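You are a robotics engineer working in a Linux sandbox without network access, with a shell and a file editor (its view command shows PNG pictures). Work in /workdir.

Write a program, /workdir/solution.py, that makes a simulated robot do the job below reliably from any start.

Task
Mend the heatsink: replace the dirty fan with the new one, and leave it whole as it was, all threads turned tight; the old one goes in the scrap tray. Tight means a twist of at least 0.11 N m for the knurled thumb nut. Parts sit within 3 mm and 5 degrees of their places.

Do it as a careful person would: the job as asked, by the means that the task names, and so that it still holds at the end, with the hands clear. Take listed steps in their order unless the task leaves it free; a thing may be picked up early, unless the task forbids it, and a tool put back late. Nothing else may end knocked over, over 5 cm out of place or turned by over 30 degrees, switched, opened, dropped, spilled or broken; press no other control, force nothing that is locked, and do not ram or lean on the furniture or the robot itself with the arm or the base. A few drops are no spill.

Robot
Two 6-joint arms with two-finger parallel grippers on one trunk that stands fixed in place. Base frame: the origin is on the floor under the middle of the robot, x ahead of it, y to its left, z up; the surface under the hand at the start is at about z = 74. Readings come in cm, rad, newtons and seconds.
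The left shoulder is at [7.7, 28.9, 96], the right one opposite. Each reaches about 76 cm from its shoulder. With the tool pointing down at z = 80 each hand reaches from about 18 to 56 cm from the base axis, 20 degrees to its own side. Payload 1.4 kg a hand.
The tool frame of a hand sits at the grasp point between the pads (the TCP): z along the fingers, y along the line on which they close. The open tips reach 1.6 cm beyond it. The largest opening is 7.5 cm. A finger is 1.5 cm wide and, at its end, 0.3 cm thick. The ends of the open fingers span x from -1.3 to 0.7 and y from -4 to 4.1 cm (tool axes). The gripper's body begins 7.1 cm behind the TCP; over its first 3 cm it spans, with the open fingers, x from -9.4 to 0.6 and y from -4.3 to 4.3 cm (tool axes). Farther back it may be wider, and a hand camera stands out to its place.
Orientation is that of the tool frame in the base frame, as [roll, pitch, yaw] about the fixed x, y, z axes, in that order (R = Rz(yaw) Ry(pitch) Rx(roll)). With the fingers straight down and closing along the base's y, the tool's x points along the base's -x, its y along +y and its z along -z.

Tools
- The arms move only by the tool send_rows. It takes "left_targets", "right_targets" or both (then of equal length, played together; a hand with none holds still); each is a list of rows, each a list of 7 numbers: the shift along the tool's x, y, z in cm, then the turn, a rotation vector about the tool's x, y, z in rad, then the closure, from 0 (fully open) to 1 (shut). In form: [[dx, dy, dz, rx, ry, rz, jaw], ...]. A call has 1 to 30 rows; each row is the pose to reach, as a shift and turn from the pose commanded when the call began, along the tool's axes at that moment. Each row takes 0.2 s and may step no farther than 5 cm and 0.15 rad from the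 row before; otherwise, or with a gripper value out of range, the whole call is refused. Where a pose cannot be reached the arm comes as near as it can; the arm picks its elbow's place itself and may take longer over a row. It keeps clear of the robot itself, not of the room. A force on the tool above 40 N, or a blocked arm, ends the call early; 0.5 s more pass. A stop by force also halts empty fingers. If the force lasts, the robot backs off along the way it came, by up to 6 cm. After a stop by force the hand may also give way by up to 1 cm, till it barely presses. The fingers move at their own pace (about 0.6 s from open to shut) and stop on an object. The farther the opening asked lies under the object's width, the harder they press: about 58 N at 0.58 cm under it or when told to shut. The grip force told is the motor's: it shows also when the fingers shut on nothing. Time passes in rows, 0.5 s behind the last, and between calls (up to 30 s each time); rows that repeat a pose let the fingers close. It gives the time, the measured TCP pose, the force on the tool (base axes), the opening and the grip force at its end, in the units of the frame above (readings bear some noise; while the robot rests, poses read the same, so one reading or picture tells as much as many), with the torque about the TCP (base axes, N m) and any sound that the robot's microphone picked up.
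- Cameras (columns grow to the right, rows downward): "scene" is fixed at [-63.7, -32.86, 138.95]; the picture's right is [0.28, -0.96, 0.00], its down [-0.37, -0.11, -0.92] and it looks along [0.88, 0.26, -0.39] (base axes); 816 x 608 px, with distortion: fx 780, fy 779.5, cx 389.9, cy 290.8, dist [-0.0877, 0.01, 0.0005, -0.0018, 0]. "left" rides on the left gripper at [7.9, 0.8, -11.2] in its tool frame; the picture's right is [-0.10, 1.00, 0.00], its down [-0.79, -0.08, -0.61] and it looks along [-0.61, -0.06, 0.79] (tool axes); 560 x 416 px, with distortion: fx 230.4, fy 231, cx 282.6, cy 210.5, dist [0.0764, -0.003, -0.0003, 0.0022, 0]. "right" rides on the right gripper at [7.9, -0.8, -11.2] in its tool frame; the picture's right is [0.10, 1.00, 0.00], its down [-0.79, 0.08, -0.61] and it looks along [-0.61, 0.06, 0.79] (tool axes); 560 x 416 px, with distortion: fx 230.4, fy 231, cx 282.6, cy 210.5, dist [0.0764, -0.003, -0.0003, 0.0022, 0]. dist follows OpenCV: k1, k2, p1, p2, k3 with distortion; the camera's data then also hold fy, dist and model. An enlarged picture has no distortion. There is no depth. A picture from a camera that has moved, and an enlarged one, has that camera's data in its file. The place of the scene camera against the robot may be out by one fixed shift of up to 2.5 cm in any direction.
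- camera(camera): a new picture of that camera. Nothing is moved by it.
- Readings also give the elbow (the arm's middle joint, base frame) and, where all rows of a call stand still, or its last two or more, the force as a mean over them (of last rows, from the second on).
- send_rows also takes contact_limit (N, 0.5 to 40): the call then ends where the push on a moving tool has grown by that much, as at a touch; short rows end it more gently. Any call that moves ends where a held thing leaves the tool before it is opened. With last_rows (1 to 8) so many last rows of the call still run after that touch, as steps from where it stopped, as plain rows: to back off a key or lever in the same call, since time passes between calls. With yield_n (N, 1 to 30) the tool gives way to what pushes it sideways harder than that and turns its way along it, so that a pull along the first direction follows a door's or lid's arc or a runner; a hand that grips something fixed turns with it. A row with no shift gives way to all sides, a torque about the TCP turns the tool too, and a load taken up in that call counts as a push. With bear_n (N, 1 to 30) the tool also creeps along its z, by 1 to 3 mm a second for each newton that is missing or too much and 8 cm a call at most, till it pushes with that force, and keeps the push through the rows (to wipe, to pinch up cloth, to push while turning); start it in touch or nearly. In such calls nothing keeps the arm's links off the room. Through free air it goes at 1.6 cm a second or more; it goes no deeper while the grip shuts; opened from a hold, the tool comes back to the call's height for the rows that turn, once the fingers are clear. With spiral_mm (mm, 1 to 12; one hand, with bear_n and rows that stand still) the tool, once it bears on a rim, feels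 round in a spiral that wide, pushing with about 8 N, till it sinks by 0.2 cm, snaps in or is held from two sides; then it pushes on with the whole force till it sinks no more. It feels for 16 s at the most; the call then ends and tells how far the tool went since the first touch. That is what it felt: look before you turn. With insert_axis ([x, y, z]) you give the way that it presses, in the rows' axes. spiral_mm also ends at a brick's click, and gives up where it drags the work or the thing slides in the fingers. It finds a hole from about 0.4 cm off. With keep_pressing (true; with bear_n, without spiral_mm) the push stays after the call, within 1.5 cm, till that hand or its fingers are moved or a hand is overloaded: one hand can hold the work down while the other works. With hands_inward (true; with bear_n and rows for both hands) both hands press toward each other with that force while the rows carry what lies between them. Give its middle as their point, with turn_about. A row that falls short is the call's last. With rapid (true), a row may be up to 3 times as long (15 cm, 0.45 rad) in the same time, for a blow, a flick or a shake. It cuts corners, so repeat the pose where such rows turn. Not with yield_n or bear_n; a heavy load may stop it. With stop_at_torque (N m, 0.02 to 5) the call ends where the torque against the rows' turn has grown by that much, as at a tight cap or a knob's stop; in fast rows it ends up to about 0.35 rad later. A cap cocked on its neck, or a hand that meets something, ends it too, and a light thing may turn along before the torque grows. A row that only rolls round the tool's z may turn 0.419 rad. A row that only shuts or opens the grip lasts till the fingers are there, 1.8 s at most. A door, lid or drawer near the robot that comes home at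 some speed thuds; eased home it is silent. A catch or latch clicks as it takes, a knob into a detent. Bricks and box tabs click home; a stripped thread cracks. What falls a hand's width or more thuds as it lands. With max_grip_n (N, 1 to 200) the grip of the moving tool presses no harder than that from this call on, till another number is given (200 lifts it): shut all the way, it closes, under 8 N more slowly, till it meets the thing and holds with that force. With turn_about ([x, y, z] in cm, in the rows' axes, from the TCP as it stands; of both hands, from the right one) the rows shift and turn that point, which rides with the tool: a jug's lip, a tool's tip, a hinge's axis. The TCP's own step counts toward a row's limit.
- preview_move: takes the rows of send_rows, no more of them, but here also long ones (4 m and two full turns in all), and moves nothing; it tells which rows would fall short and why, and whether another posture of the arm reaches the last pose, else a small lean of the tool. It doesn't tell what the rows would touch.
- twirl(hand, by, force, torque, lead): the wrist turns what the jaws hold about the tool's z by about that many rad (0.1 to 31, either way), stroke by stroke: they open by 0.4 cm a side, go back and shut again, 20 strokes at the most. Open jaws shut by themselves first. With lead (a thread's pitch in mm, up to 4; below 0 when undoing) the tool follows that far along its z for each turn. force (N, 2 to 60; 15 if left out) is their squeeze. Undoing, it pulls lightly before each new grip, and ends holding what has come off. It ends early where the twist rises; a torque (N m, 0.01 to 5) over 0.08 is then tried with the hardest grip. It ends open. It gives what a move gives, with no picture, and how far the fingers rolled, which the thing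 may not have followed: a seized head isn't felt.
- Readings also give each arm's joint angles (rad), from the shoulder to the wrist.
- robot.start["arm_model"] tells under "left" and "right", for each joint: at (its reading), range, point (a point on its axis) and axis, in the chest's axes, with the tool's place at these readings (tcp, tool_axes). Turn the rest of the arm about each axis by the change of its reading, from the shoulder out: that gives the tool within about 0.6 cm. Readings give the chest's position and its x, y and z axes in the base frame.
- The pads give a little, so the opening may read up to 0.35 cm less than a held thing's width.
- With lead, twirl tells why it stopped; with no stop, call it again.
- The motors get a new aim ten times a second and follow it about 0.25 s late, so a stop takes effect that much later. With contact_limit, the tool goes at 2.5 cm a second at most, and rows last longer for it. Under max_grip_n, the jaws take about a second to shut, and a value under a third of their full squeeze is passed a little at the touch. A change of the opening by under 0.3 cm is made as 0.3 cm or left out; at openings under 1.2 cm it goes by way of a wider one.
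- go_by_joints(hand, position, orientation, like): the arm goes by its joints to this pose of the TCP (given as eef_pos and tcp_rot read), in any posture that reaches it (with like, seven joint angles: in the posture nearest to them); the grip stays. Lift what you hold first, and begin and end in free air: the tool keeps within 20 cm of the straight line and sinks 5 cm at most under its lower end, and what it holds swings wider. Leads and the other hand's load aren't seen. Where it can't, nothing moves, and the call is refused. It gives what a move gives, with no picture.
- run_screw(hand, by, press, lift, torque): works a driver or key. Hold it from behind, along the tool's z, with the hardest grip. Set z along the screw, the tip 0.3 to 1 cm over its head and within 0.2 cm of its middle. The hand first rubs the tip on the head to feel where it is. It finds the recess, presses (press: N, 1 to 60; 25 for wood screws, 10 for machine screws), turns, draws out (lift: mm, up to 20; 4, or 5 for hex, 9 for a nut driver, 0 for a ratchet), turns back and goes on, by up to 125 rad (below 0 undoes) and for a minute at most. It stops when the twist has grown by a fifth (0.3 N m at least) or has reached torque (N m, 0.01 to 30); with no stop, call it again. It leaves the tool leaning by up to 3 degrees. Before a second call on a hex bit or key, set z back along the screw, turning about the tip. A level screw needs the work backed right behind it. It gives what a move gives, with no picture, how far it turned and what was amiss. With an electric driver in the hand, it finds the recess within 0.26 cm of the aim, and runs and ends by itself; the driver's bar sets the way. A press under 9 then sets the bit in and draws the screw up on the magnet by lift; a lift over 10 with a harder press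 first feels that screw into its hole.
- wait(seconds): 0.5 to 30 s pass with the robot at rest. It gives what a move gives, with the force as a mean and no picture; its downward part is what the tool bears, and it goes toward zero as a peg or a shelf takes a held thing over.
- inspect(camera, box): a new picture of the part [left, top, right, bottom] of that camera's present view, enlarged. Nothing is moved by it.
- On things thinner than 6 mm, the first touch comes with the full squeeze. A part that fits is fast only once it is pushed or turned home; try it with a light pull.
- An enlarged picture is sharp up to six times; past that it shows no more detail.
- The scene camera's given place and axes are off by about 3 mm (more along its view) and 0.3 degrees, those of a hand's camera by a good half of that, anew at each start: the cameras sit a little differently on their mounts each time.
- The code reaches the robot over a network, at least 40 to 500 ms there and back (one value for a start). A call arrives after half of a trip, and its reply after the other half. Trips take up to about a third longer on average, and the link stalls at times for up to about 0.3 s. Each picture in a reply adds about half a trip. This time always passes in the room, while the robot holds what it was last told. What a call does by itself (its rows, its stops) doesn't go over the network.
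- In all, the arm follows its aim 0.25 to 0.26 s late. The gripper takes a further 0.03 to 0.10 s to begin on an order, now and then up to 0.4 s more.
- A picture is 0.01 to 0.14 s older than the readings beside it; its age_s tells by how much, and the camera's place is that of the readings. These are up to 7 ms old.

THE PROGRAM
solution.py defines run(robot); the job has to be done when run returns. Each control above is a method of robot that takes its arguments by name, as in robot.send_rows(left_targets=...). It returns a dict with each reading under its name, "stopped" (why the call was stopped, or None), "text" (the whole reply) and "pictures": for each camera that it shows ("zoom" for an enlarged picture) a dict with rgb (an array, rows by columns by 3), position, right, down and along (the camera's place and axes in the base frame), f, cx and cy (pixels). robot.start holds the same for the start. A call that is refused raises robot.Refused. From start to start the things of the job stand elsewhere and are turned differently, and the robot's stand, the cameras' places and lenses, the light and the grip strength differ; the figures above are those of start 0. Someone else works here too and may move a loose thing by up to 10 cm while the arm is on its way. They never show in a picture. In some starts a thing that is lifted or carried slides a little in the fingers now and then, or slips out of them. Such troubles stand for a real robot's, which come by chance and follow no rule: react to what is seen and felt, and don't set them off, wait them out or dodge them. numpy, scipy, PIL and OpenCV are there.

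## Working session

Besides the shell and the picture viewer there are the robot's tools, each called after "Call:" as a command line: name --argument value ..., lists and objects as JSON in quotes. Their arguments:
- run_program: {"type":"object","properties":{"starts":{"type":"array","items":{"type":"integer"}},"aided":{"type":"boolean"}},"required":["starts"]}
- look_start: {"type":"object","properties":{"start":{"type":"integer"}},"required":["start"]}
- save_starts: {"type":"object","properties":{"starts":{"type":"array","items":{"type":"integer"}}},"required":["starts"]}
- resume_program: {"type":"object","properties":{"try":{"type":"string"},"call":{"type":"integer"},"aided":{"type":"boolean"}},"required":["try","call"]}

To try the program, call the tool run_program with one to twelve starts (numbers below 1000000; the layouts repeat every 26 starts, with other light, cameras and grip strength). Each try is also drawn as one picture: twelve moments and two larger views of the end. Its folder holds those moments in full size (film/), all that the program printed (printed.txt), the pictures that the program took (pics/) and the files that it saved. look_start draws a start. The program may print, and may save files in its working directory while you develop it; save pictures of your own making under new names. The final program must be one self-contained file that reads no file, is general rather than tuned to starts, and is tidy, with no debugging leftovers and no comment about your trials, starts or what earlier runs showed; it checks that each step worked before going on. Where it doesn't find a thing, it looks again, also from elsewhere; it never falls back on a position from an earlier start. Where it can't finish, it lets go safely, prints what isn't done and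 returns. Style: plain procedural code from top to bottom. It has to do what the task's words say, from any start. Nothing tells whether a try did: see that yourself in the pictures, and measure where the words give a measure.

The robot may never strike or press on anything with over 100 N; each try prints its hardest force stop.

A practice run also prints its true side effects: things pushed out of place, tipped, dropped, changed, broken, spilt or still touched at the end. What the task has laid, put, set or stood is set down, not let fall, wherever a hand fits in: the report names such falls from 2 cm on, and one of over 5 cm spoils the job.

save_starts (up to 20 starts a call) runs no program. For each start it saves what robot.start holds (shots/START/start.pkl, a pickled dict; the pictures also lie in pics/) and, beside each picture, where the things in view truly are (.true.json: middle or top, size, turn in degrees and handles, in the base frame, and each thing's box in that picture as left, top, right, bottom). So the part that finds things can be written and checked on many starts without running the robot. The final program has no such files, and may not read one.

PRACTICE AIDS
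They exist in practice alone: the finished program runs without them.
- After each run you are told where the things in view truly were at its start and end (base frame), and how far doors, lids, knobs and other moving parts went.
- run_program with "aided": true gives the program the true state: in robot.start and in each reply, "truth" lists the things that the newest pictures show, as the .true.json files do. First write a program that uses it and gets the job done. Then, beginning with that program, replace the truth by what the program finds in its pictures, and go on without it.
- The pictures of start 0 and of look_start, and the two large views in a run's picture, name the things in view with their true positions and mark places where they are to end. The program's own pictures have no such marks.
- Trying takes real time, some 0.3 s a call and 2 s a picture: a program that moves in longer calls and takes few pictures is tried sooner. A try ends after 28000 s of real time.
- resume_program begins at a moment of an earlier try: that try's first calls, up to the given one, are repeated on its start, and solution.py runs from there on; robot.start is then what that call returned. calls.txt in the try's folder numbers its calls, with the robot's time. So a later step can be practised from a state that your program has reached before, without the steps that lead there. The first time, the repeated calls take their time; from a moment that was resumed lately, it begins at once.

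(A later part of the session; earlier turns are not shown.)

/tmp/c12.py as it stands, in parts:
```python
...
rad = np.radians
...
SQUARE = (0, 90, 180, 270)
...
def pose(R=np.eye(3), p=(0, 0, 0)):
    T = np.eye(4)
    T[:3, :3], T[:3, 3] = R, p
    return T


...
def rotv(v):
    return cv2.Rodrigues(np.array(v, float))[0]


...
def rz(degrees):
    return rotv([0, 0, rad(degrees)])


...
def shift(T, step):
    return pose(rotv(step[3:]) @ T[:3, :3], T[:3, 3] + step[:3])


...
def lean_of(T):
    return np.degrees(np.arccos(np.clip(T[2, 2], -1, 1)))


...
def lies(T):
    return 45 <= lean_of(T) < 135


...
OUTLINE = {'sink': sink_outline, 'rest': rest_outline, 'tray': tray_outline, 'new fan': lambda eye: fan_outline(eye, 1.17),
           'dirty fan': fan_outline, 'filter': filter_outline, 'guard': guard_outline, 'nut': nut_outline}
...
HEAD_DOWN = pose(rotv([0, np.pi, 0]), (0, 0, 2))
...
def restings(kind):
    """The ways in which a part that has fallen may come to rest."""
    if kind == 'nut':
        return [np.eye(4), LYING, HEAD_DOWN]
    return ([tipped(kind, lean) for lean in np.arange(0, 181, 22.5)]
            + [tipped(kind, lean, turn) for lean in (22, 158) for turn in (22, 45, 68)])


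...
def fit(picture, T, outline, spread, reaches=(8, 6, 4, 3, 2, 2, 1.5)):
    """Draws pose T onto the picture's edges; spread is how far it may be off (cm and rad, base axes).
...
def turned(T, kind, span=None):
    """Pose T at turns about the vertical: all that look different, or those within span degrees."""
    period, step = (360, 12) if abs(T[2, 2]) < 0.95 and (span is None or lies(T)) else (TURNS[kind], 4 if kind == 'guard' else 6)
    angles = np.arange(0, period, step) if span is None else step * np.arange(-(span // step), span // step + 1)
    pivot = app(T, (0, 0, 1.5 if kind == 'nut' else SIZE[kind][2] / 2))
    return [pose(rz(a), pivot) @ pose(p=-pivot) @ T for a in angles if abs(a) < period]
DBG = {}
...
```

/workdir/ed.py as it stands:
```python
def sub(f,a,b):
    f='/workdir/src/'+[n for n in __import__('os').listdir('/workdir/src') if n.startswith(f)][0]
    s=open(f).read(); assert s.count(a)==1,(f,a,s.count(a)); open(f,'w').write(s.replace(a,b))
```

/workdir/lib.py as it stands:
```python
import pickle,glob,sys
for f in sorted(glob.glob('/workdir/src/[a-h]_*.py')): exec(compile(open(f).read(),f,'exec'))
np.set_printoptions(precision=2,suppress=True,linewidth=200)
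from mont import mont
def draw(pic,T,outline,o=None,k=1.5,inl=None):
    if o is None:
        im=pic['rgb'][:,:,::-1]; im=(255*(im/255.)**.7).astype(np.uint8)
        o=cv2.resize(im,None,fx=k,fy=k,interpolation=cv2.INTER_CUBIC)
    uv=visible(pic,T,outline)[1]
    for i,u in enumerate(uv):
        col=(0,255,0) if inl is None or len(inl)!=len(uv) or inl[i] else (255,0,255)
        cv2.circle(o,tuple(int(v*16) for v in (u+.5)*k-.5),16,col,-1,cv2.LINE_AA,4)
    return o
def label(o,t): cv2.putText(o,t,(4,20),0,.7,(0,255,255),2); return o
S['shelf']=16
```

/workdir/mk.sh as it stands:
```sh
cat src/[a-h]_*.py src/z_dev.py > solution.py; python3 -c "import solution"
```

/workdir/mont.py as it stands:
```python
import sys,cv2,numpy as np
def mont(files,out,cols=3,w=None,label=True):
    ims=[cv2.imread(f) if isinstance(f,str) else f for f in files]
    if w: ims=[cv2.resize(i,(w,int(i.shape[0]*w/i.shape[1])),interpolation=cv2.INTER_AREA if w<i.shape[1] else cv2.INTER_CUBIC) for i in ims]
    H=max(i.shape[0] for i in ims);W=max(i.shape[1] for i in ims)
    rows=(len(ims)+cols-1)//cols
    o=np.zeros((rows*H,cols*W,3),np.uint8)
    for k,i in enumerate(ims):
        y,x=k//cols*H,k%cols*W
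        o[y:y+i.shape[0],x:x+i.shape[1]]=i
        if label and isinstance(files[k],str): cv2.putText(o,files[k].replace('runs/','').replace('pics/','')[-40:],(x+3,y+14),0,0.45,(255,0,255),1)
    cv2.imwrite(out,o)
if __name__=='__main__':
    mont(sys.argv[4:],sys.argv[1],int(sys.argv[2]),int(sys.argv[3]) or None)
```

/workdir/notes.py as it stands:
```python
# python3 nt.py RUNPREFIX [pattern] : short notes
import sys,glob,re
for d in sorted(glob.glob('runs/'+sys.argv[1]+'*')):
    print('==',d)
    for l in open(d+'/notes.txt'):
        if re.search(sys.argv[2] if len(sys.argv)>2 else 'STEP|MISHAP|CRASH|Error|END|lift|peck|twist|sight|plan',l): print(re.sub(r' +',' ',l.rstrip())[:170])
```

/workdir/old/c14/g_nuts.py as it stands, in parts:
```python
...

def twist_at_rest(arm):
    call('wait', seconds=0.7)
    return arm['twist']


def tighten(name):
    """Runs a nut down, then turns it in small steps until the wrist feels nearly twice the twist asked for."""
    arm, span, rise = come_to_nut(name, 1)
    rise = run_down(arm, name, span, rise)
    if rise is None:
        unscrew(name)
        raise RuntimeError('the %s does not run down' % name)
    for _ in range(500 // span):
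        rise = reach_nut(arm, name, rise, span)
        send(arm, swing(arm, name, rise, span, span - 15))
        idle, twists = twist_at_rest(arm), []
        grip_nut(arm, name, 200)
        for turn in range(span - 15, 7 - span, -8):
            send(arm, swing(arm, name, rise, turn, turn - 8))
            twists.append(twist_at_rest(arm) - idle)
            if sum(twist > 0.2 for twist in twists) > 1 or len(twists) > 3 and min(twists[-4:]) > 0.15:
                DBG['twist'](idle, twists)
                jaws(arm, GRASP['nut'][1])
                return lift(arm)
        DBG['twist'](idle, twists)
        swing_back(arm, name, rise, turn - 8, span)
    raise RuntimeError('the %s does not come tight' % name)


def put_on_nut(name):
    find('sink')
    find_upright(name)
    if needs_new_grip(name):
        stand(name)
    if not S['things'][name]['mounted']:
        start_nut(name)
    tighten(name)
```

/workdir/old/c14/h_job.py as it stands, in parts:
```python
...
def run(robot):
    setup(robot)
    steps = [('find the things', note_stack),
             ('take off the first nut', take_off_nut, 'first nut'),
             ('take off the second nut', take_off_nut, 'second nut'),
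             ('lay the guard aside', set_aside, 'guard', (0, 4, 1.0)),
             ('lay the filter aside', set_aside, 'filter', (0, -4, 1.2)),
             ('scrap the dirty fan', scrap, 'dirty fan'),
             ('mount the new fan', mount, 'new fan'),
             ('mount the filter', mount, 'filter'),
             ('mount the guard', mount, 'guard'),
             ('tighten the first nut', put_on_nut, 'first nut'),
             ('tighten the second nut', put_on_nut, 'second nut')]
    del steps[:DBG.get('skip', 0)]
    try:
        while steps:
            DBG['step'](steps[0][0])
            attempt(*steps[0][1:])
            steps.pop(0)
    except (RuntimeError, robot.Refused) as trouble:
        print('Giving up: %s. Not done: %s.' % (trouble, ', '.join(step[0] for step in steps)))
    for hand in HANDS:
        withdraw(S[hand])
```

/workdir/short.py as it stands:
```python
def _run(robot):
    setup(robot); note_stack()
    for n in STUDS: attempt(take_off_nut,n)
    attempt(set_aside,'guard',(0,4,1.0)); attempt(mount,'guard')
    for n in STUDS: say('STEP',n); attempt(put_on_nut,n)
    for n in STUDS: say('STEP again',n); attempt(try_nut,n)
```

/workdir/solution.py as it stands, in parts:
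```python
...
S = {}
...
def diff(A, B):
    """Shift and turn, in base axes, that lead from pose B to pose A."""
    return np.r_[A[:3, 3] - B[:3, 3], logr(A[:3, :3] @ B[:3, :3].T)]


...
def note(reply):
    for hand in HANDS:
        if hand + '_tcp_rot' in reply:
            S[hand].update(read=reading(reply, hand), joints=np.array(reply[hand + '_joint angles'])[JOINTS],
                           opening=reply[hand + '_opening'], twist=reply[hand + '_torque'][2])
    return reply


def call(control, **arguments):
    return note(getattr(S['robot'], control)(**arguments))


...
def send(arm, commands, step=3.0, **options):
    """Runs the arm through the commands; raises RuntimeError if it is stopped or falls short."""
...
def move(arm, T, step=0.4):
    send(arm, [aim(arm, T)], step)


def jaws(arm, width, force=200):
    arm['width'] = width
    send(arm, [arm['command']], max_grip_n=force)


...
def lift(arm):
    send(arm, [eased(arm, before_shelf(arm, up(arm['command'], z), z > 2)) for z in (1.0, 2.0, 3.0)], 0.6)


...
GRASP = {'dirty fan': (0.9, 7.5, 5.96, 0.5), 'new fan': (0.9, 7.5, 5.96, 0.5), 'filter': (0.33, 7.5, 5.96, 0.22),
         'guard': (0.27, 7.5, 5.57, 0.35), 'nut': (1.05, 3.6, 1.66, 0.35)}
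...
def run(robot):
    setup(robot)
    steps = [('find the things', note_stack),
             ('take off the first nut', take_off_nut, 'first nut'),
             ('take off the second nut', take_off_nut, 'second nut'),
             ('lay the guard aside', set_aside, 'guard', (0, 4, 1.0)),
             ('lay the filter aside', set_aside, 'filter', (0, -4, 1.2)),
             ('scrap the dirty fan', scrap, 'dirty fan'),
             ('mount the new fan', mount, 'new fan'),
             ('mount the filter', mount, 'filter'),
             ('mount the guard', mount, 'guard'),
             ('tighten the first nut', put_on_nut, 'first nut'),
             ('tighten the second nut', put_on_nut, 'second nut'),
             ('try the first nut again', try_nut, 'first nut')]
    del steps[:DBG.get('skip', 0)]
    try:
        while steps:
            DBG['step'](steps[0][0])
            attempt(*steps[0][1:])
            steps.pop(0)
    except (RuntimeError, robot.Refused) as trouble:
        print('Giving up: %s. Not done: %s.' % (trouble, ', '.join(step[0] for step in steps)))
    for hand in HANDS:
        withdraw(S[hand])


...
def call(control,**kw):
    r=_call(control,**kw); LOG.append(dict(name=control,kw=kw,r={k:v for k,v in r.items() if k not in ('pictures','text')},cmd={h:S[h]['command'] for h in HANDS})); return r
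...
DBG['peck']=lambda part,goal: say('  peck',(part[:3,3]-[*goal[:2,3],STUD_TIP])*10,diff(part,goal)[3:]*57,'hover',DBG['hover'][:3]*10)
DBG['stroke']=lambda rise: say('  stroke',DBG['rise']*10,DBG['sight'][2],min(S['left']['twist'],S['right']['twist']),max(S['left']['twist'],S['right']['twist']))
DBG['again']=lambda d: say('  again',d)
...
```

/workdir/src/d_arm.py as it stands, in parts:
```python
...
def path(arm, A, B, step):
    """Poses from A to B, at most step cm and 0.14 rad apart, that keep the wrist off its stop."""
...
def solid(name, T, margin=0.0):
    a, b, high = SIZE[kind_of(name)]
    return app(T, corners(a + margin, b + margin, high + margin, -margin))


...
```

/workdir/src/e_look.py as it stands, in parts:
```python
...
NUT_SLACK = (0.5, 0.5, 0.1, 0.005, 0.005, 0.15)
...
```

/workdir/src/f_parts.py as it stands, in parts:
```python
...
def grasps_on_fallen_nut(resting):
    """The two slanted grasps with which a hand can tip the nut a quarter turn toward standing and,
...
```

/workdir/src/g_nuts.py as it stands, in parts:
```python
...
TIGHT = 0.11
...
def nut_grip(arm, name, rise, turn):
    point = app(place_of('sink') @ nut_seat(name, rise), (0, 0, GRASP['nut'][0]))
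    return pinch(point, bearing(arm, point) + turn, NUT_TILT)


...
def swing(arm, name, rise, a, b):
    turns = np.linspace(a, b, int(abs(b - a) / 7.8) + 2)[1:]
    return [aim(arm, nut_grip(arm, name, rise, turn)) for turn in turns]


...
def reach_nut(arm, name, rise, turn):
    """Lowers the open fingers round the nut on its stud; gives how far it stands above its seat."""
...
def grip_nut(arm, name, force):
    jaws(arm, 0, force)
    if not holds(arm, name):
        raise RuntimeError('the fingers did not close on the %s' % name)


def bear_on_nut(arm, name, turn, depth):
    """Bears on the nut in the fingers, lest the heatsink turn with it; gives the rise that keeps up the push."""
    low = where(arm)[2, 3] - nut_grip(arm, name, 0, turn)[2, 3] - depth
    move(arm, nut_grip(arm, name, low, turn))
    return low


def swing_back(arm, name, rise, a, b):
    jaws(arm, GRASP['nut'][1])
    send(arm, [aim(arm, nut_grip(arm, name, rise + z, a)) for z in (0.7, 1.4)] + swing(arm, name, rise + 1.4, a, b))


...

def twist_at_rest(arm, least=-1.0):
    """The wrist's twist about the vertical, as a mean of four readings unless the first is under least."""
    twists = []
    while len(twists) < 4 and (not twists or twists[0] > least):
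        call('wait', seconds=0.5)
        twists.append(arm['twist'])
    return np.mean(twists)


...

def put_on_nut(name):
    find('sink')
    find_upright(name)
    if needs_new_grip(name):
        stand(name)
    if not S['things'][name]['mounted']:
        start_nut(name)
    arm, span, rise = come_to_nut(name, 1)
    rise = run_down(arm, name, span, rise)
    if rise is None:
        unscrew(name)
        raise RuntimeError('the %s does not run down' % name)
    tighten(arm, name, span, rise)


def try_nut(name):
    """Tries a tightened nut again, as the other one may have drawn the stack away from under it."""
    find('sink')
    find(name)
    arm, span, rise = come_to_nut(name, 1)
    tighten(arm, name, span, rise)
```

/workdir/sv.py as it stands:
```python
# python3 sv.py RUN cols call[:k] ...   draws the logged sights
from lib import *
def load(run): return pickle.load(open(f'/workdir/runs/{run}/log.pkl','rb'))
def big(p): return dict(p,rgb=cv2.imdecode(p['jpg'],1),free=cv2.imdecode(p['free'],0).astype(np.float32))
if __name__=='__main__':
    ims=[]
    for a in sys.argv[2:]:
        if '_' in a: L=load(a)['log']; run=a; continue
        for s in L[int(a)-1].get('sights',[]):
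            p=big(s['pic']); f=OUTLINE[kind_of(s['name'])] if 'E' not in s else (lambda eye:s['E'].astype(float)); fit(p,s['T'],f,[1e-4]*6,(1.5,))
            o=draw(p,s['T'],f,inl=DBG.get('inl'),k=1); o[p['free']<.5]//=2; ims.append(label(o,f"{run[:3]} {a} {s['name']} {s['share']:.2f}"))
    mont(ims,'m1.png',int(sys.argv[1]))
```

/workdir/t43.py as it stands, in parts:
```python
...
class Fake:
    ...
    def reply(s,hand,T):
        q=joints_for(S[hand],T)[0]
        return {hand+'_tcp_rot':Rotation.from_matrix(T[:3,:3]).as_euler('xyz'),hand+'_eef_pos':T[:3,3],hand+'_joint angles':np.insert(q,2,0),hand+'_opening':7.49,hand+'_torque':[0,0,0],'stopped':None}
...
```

```bash
cd /workdir; cat src/a_geo*; ls runs/078_start377; grep -n "lies(\|LYING\|HEAD_DOWN" src/*
```

```text
"""Replaces the dirty fan of a heatsink.

The hand cameras find the things by fitting their outlines to the pictures. The two thumb nuts, the guard,
the filter and the dirty fan come off; the fan goes in the scrap tray; the new fan and the other parts go
on, and the nuts are turned tight. Every step is checked by sight or feel, and a step that fails raises
RuntimeError and is tried again from what the cameras then show.

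Lengths are in cm; poses are 4 x 4 matrices.
"""
import cv2
import numpy as np
from scipy.spatial.transform import Rotation

rad = np.radians
TABLE = 74.0
# The arms stand on a shelf that overhangs the table.
SHELF_FRONT, SHELF_UNDERSIDE, SHELF_TOP = 16, TABLE + 6, TABLE + 12
HANDS = ('left', 'right')
SQUARE = (0, 90, 180, 270)
# The map of the table is a square of cells.
MAP_MIDDLE, MAP_RADIUS, MAP_CELL = np.array([42, 0, TABLE]), 34, 0.5
MAP_PLACES = MAP_MIDDLE + np.moveaxis(np.mgrid[-68:69, -68:69, 0:1][..., 0], 0, -1) * MAP_CELL
# What is known of the arms and the things.
S = {}


# ---------------------------------------------------------------- poses

def pose(R=np.eye(3), p=(0, 0, 0)):
    T = np.eye(4)
    T[:3, :3], T[:3, 3] = R, p
    return T


def inv(T):
    return pose(T[:3, :3].T, -T[:3, :3].T @ T[:3, 3])


def rotv(v):
    return cv2.Rodrigues(np.array(v, float))[0]


def logr(R):
    return Rotation.from_matrix(R).as_rotvec()


def rz(degrees):
    return rotv([0, 0, rad(degrees)])


def spin(degrees):
    return pose(rz(degrees))


def app(T, points):
    return np.asarray(points, float) @ T[:3, :3].T + T[:3, 3]


def diff(A, B):
    """Shift and turn, in base axes, that lead from pose B to pose A."""
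    return np.r_[A[:3, 3] - B[:3, 3], logr(A[:3, :3] @ B[:3, :3].T)]


def shift(T, step):
    return pose(rotv(step[3:]) @ T[:3, :3], T[:3, 3] + step[:3])


def up(T, z):
    return pose(T[:3, :3], T[:3, 3] + [0, 0, z])


def norm(v):
    return float(np.linalg.norm(v))


def unit(v):
    return v / (np.linalg.norm(v, axis=-1, keepdims=True) + 1e-12)


def wrap(degrees, period=360):
    return (degrees + period / 2) % period - period / 2


def yaw_of(T):
    return np.degrees(np.arctan2(T[1, 0], T[0, 0]))


def lean_of(T):
    return np.degrees(np.arccos(np.clip(T[2, 2], -1, 1)))


def stands(T):
    return lean_of(T) < 45


def lies(T):
    return 45 <= lean_of(T) < 135


def rigid(axes, place):
    u, _, v = np.linalg.svd(np.array(axes).T)
    return pose(u @ v, place)


def corners(a, b, high, low=0):
    return np.array([(x, y, z) for x in (-a, a) for y in (-b, b) for z in (low, high)], float)

calls.txt
film
film.png
log.pkl
notes.txt
pics
printed.txt
solution.py
src/a_geo.py:96:def lies(T):
src/b_models.py:151:LYING = pose(rotv([0, np.pi / 2, 0]), (-1.52, 0, 0.9))
src/b_models.py:152:HEAD_DOWN = pose(rotv([0, np.pi, 0]), (0, 0, 2))
src/b_models.py:165:        return [np.eye(4), LYING, HEAD_DOWN]
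src/c_vision.py:180:    leans = abs(T[2, 2]) < 0.95 and (span is None or lies(T))
src/e_look.py:118:        spread = spread if lies(expected) else (*spread[:5], 0.001)
src/f_parts.py:32:    grips = ([(0, (0.65, 0, 0.45), 0, -37), (0, (0.25, 0, 0.3), 180, 51)] if lies(resting) else
src/f_parts.py:48:        return grasps_on_fallen_nut(LYING if lies(T) else HEAD_DOWN)
src/f_parts.py:273:        for cost, grasp in grasps_on_fallen_nut(LYING):
src/f_parts.py:284:        goals = places + [(cost + 10 + next_grasp(T @ LYING), T @ LYING) for cost, T in places[:80] if not stands(now)]
src/f_parts.py:285:        if not stands(now) and not lies(now):
src/f_parts.py:286:            goals += [(cost + 20, T @ HEAD_DOWN) for cost, T in places[:80] if norm(diff(T, now)[:2]) > 3]
```

```bash
cd /workdir; cat > t53.py <<'E'
from lib import *
from sv import load,big
import os
def chance(p,T):
    return np.median([fit(p, shift(T, np.r_[rz(a) @ (2,0,0),0,0,0]), OUTLINE['nut'], NUT_SLACK)[1] for a in SQUARE])
ims=[]
for r in sorted(os.listdir('runs')):
    if r[:3]<'050' or not os.path.exists(f'runs/{r}/log.pkl') or not os.path.exists(f'runs/{r}/notes.txt'): continue
    N=open(f'runs/{r}/notes.txt').read()
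    if 'hunt first nut' not in N and 'hunt second nut' not in N: continue
    try: L=load(r)['log']
    except Exception as e: print(r,e); continue
    for k,l in enumerate(L):
        for s in l.get('sights',[]):
            if 'nut' in s['name'] and 'expected' not in s and s['share']>.5:
                p=big(s['pic']); c=chance(p,s['T']); print(r,k+1,'%.2f %.2f'%(s['share'],c),s['T'][:3,3],int(lean_of(s['T'])))
                o=draw(p,s['T'],OUTLINE['nut'],k=1); ims.append(cv2.resize(label(o,'%s %d %.2f %.2f'%(r[:3],k+1,s['share'],c)),(280,208)))
mont(ims,'m1.png',6)
E
timeout 550 python3 t53.py
```

```text
059_start335 468 0.61 0.05 [46.71  2.14 76.04] 179
066_start335 468 0.59 0.06 [46.71  2.13 76.01] 179
066_start335 501 0.53 0.04 [41.04 -4.28 75.99] 179
066_start335 509 0.57 0.03 [41.04 -4.17 76.04] 179
066_start335 576 0.56 0.04 [41.01 -4.25 76.  ] 179
066_start335 591 0.59 0.04 [41.   -4.22 76.02] 179
067_start335 467 0.62 0.05 [46.72  2.15 76.02] 179
067_start335 477 0.56 0.04 [46.74  2.17 75.98] 179
068_start342 695 0.62 0.09 [44.3  -1.99 74.86] 90
068_start342 721 0.61 0.11 [43.12 -0.14 74.84] 90
068_start343 473 0.55 0.05 [30.86  1.07 75.97] 179
068_start347 584 0.65 0.10 [43.31  1.43 74.99] 89
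068_start347 630 0.62 0.05 [30.54 -5.91 76.01] 179
078_start377 305 0.65 0.04 [44.84  3.05 75.97] 179
078_start377 499 0.55 0.33 [ 54.   -42.51  74.89] 90
078_start377 527 0.54 0.30 [ 61.14 -47.96  74.32] 0
078_start377 533 0.51 0.28 [ 65.19 -44.31  74.87] 90
078_start377 544 0.52 0.33 [ 62.46 -50.87  74.87] 89
078_start377 572 0.60 0.35 [ 60.71 -47.32  75.16] 90
078_start377 581 0.56 0.31 [ 62.38 -48.79  74.78] 90
```

```bash
cd /workdir; sed -i "s/s\['share'\]>.5:/.38<s['share']<=.5:/" t53.py; timeout 550 python3 t53.py
```

```text
066_start335 467 0.39 0.04 [ 41.82 -11.59  75.92] 90
066_start335 502 0.40 0.06 [ 42.11 -13.85  75.91] 89
068_start343 457 0.46 0.04 [30.98  1.25 74.24] 0
068_start343 463 0.48 0.04 [30.94  1.02 76.29] 179
068_start343 464 0.42 0.05 [25.46  2.25 75.21] 90
068_start343 468 0.41 0.08 [40.63  1.67 75.88] 89
068_start343 469 0.50 0.04 [30.83  1.32 74.3 ] 0
078_start377 378 0.39 0.08 [ 28.83 -22.74  74.89] 89
078_start377 395 0.42 0.02 [ 44.48 -19.33  75.89] 90
078_start377 396 0.41 0.15 [42.19 -6.03 75.83] 89
078_start377 406 0.39 0.06 [ 28.01 -24.13  74.88] 90
078_start377 413 0.39 0.05 [ 28.36 -22.64  74.91] 90
078_start377 420 0.39 0.02 [ 27.94 -24.13  75.18] 89
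078_start377 459 0.48 0.06 [43.   -5.35 75.88] 90
078_start377 464 0.43 0.09 [36.54  5.94 74.87] 89
078_start377 469 0.46 0.25 [19.85 -4.68 75.12] 90
078_start377 470 0.45 0.13 [ 15.99 -13.95  75.1 ] 90
078_start377 474 0.49 0.12 [ 18.02 -13.53  74.75] 90
078_start377 475 0.47 0.11 [ 15.58 -11.72  74.82] 89
078_start377 491 0.49 0.01 [ 39.17 -55.39  74.89] 90
078_start377 526 0.40 0.24 [ 68.45 -47.36  74.83] 90
078_start377 528 0.44 0.28 [ 58.96 -48.09  74.28] 0
078_start377 535 0.49 0.25 [ 59.76 -44.18  74.92] 89
078_start377 537 0.50 0.29 [ 62.41 -43.17  74.89] 89
078_start377 542 0.46 0.31 [ 59.23 -46.84  74.2 ] 0
078_start377 551 0.50 0.25 [ 65.14 -44.21  74.89] 89
078_start377 553 0.46 0.22 [ 60.63 -46.07  74.89] 90
078_start377 555 0.49 0.27 [ 65.14 -44.2   74.9 ] 89
078_start377 560 0.46 0.21 [ 61.92 -47.05  74.9 ] 90
078_start377 562 0.39 0.20 [ 60.02 -56.84  75.05] 90
078_start377 564 0.41 0.27 [ 58.97 -52.06  75.17] 90
078_start377 568 0.42 0.17 [ 65.97 -45.2   74.96] 89
```

```bash
cd /workdir; python3 - <<'E'
from ed import sub
sub('b',"""# A nut that lies on its side or on its head, in a level frame under the middle of its head.
LYING = pose(rotv([0, np.pi / 2, 0]), (-1.52, 0, 0.9))
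""","""# A nut that lies on its side, props itself on its stem or stands on its head, in a level frame under its head.
LYING = pose(rotv([0, np.pi / 2, 0]), (-1.52, 0, 0.9))
PROPPED = pose(rotv([0, rad(61), 0]), (-1.33, 0, 0.33))
""")
sub('b',"[np.eye(4), LYING, HEAD_DOWN]","[np.eye(4), LYING, PROPPED, HEAD_DOWN]")
sub('f',"return grasps_on_fallen_nut(LYING if lies(T) else HEAD_DOWN)","return grasps_on_fallen_nut(min(restings(kind), key=lambda resting: abs(lean_of(resting) - lean_of(T))))")
sub('c','''def detect(picture''','''def in_pattern(picture, T):
    """Whether a nut's outline at T lies among so many edges that it meets them beside its place as well."""
    beside = [shift(T, np.r_[rz(a) @ (2, 0, 0), 0, 0, 0]) for a in SQUARE]
    return np.median([fit(picture, B, nut_outline, NUT_SLACK)[1] for B in beside]) > 0.2


def detect(picture''')
sub('f',"""                and solid(name, seen)[:, 2].mean() > spot[2] - 1
""","""                and solid(name, seen)[:, 2].mean() > spot[2] - 1 and not (kind == 'nut' and in_pattern(close, seen))
""")
E
cat > t54.py <<'E'
from lib import *
from sv import load,big
L=load('078_start377')['log']
ims=[]
for k in (366,371,374,378,384,394,399,406,413,417,420,425):
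    for s in L[k-1]['sights']:
        if 'nut' not in s['name']: continue
        p=big(s['pic']); place=np.r_[s['T'][:2,3],74]
        res=[detect(p,'nut',turned(pose(p=place)@R,'nut'),2.5,NUT_SLACK,12) for R in restings('nut')]
        T,sh,_=max(res,key=lambda r:r[1]); print(k,[round(r[1],2) for r in res],T[:3,3],in_pattern(p,T))
        fit(p,T,nut_outline,[1e-4]*6,(1.5,)); ims.append(cv2.resize(label(draw(p,T,nut_outline,k=1,inl=DBG['inl']),'%d %.2f'%(k,sh)),(280,208)))
mont(ims,'m1.png',4)
E
python3 t54.py; for s in 366 372 374 375 378; do python3 notes.py 078_start$s 'twist|STEP'; done
```

```text
366 [0.3, 0.33, 0.47, 0.3] [ 27.69 -24.22  74.39] False
371 [0.28, 0.32, 0.55, 0.26] [ 27.69 -24.16  74.38] False
374 [0.26, 0.29, 0.73, 0.28] [ 27.68 -24.17  74.4 ] False
378 [0.27, 0.42, 0.6, 0.25] [ 27.76 -23.94  74.18] False
384 [0.19, 0.33, 0.69, 0.29] [ 27.45 -24.4   74.27] False
394 [0.29, 0.34, 0.55, 0.22] [ 27.62 -24.19  74.43] False
399 [0.3, 0.22, 0.48, 0.21] [ 27.7  -24.18  74.36] False
406 [0.18, 0.39, 0.58, 0.19] [ 27.39 -24.44  74.34] False
413 [0.21, 0.37, 0.63, 0.19] [ 27.63 -24.23  74.38] False
417 [0.24, 0.49, 0.44, 0.29] [ 27.2  -21.43  74.95] False
420 [0.31, 0.4, 0.69, 0.21] [ 27.73 -24.13  74.37] False
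425 [0.36, 0.38, 0.47, 0.25] [ 27.73 -24.36  74.35] False
== runs/078_start366
[398] STEP first nut
[636] twist -0.01 13s@-50 12s@-45 15s@-39 16s@-34 -8s@-50 12s@-41 15s@-34
[638] STEP second nut
[927] twist 0.01 6@-45 7 6 8 6@-21 4 4 5 5@3 4 6 4 18s@25 -8s@16 13s@25 26s@26
[929] STEP again first nut
[972] twist 0.01 15s@-30 16s@-24 -13s@-35 16s@-28 18s@-22
[974] STEP again second nut
[1014] twist 0.01 23s@26 -15s@24 27s@25 22s@26
== runs/078_start372
[319] STEP first nut
[532] twist 0.01 7s@52 10s@57 16s@62 -6s@44 11s@54 13s@61 14s@67 16s@72 18s@77 -11s@62 18s@70 20s@77
[534] STEP second nut
[727] twist 0.05 11s@38 17s@43 -16s@33 12s@39 17s@46
[729] STEP again first nut
[775] twist -0.00 14s@77 20s@78 -8s@65 18s@72 20s@78
[777] STEP again second nut
[816] twist 0.01 20s@49 -11s@38 18s@43 21s@49
== runs/078_start374
[317] STEP first nut
[537] twist 0.01 12s@-9 15s@-3 16s@2 -11s@-9 15s@-1 18s@7
[539] STEP second nut
[778] twist 0.02 8@-19 4 7 6 7@5 6 7 6 6@30 3 3s 2s 6s@54 8s@60 7s 10s@72 20s@72 -6s@63 15s@73 23s@73
[780] STEP again first nut
[817] twist 0.00 18s@9 -13s@1 18s@7 21s@14
[819] STEP again second nut
[948] twist 0.03 10s@69 5s 5s 5s 6s@87 12s@92 3s 7s 17s@108 -12@106 6 3 2@129 3 4 5 7s@152 6s 2s 11s@163 25s@163 -13@159 7s 28s@163 23s@163 -24s@162 23s@162 19s@162
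== runs/078_start375
[317] STEP first nut
[515] twist 0.02 13s@-1 11s@5 15s@11 16s@16 -13s@5 15s@13 17s@20
[517] STEP second nut
[728] twist 0.01 8s@-3 10s@3 13s@8 15s@13 15s@18 18s@24 -14s@10 17s@18 17s@25
[730] STEP again first nut
[770] twist 0.01 18s@24 -12s@13 17s@19 19s@26
[772] STEP again second nut
[815] twist -0.00 12s@25 19s@27 -9s@13 15s@20 20s@27
== runs/078_start378
[301] STEP first nut
[517] twist 0.03 6s@-4 10s@1 11s@5 14s@11 16s@16 -14s@0 11s@8 12s@15 16s@21 17s@26 -15s@12 14s@20 18s@27
[519] STEP second nut
[784] twist 0.01 11s@13 15s@19 16s@25 -10s@9 12s@19 6s 5s 5s 7s@45 6s 7s 6s 6s@69 6s 6s 4s 7s@93 4s 11s@105 31s@106 -9s@94 5s 28s@106 28s@107 -9s@103 25s@107 31s@107
[786] STEP again first nut
[823] twist 0.01 16s@26 -10s@10 14s@10 17s@17
[825] STEP again second nut
[1011] twist 0.01 6s@107 21s@107 -16s@106 2s 24s@106 10@109 10@115 12@121 13@127 8 12@139 11@145 11@152 11@158 8s@164 8 10s@176 9@-177 10@-171 10s@-165 28s@-162 -7s@-175 
```

View /workdir/m1.png

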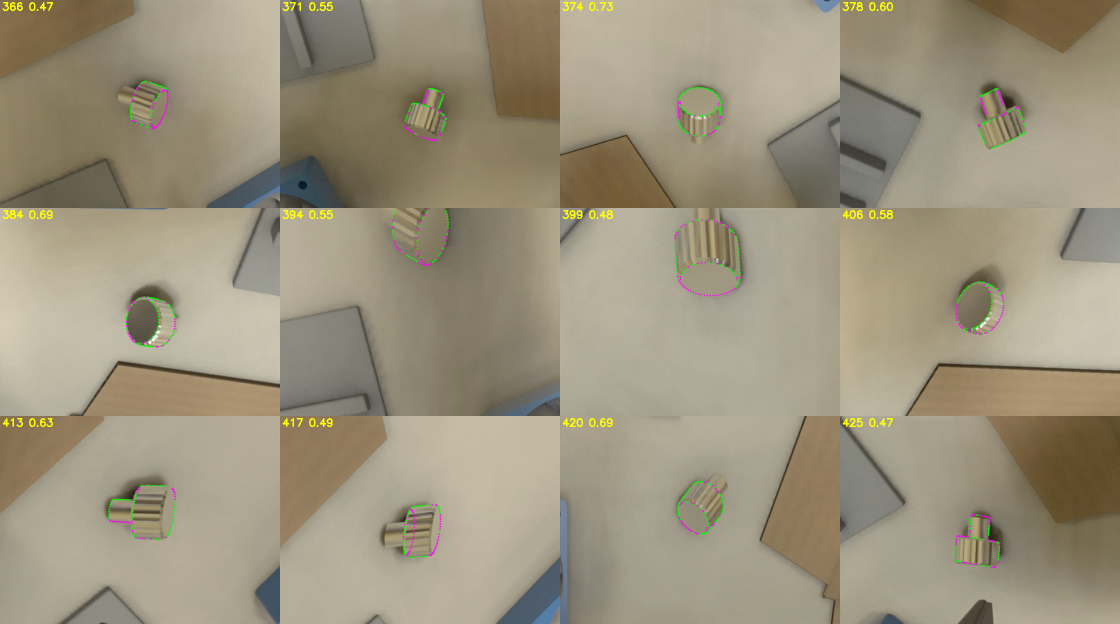

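```bash
cd /workdir; python3 - <<'E'
from ed import sub
s=open('src/g_nuts.py').read()
a=s.index('def twist_at_rest'); b=s.index('def put_on_nut'); c=s.index('\n\ndef try_nut')
new='''def twist_at_rest(arm):
    """The wrist's twist about the vertical, as a mean of four readings."""
    return np.mean([call('wait', seconds=0.5)[arm['name'] + '_torque'][2] for _ in range(4)])


def tighten(arm, name, span, rise):
    """Turns a seated nut in small steps until the wrist feels the twist grow evenly to well over what is asked for.
    A sudden rise is a catch on the guard, which the nut gets past when it is eased back and turned on again."""
    catches = 0
    for _ in range(900 // span):
        rise = reach_nut(arm, name, rise, span)
        turn, twists = span - 24, []
        send(arm, swing(arm, name, rise, span, turn))
        idle = twist_at_rest(arm)
        grip_nut(arm, name, 200)
        low = bear_on_nut(arm, name, turn, 0.25)
        while turn - 6 > -span:
            turn -= 6
            move(arm, nut_grip(arm, name, low, turn))
            twists.append(twist_at_rest(arm) - idle)
            DBG['step twist'](arm, name, turn, twists[-1])
            even = len(twists) > 3 and twists[-4] < 1.5 * TIGHT and abs(np.diff(twists[-4:])).max() < 0.06
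            if np.mean(twists[-2:]) > 1.4 * TIGHT and (even or catches > 10):
                DBG['twist'](idle)
                jaws(arm, GRASP['nut'][1])
                return lift(arm)
            if twists[-1] > 1.8 * TIGHT and len(twists) > 7:
                turn, twists, catches = turn + 36, [], catches + 1
                move(arm, nut_grip(arm, name, low, turn))
                DBG['twist'](idle)
        DBG['twist'](idle)
        swing_back(arm, name, rise, turn, span)
    raise RuntimeError('the %s does not come tight' % name)


'''
s=s[:a]+new+s[b:c]
open('src/g_nuts.py','w').write(s)
sub('h',"""put_on_nut, 'second nut'),
             ('try the first nut again', try_nut, 'first nut')]""","""put_on_nut, 'second nut')]""")
sub('d',"opening=reply[hand + '_opening'], twist=reply[hand + '_torque'][2])","opening=reply[hand + '_opening'])")
sub('z',",min(S['left']['twist'],S['right']['twist']),max(S['left']['twist'],S['right']['twist']))",")")
s=open('short.py').read().split('\n'); open('short.py','w').write('\n'.join(l for l in s if 'try_nut' not in l))
E
grep -n "twist'\]" src/*; tail -5 src/g_nuts.py; sh mk.sh; cat short.py >> solution.py
```

```text
src/g_nuts.py:193:            DBG['step twist'](arm, name, turn, twists[-1])
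src/g_nuts.py:196:                DBG['twist'](idle)
src/g_nuts.py:202:                DBG['twist'](idle)
src/g_nuts.py:203:        DBG['twist'](idle)
src/z_dev.py:60:DBG['step twist']=_tw
src/z_dev.py:62:DBG['twist']=_twist
    rise = run_down(arm, name, span, rise)
    if rise is None:
        unscrew(name)
        raise RuntimeError('the %s does not run down' % name)
    tighten(arm, name, span, rise)
```

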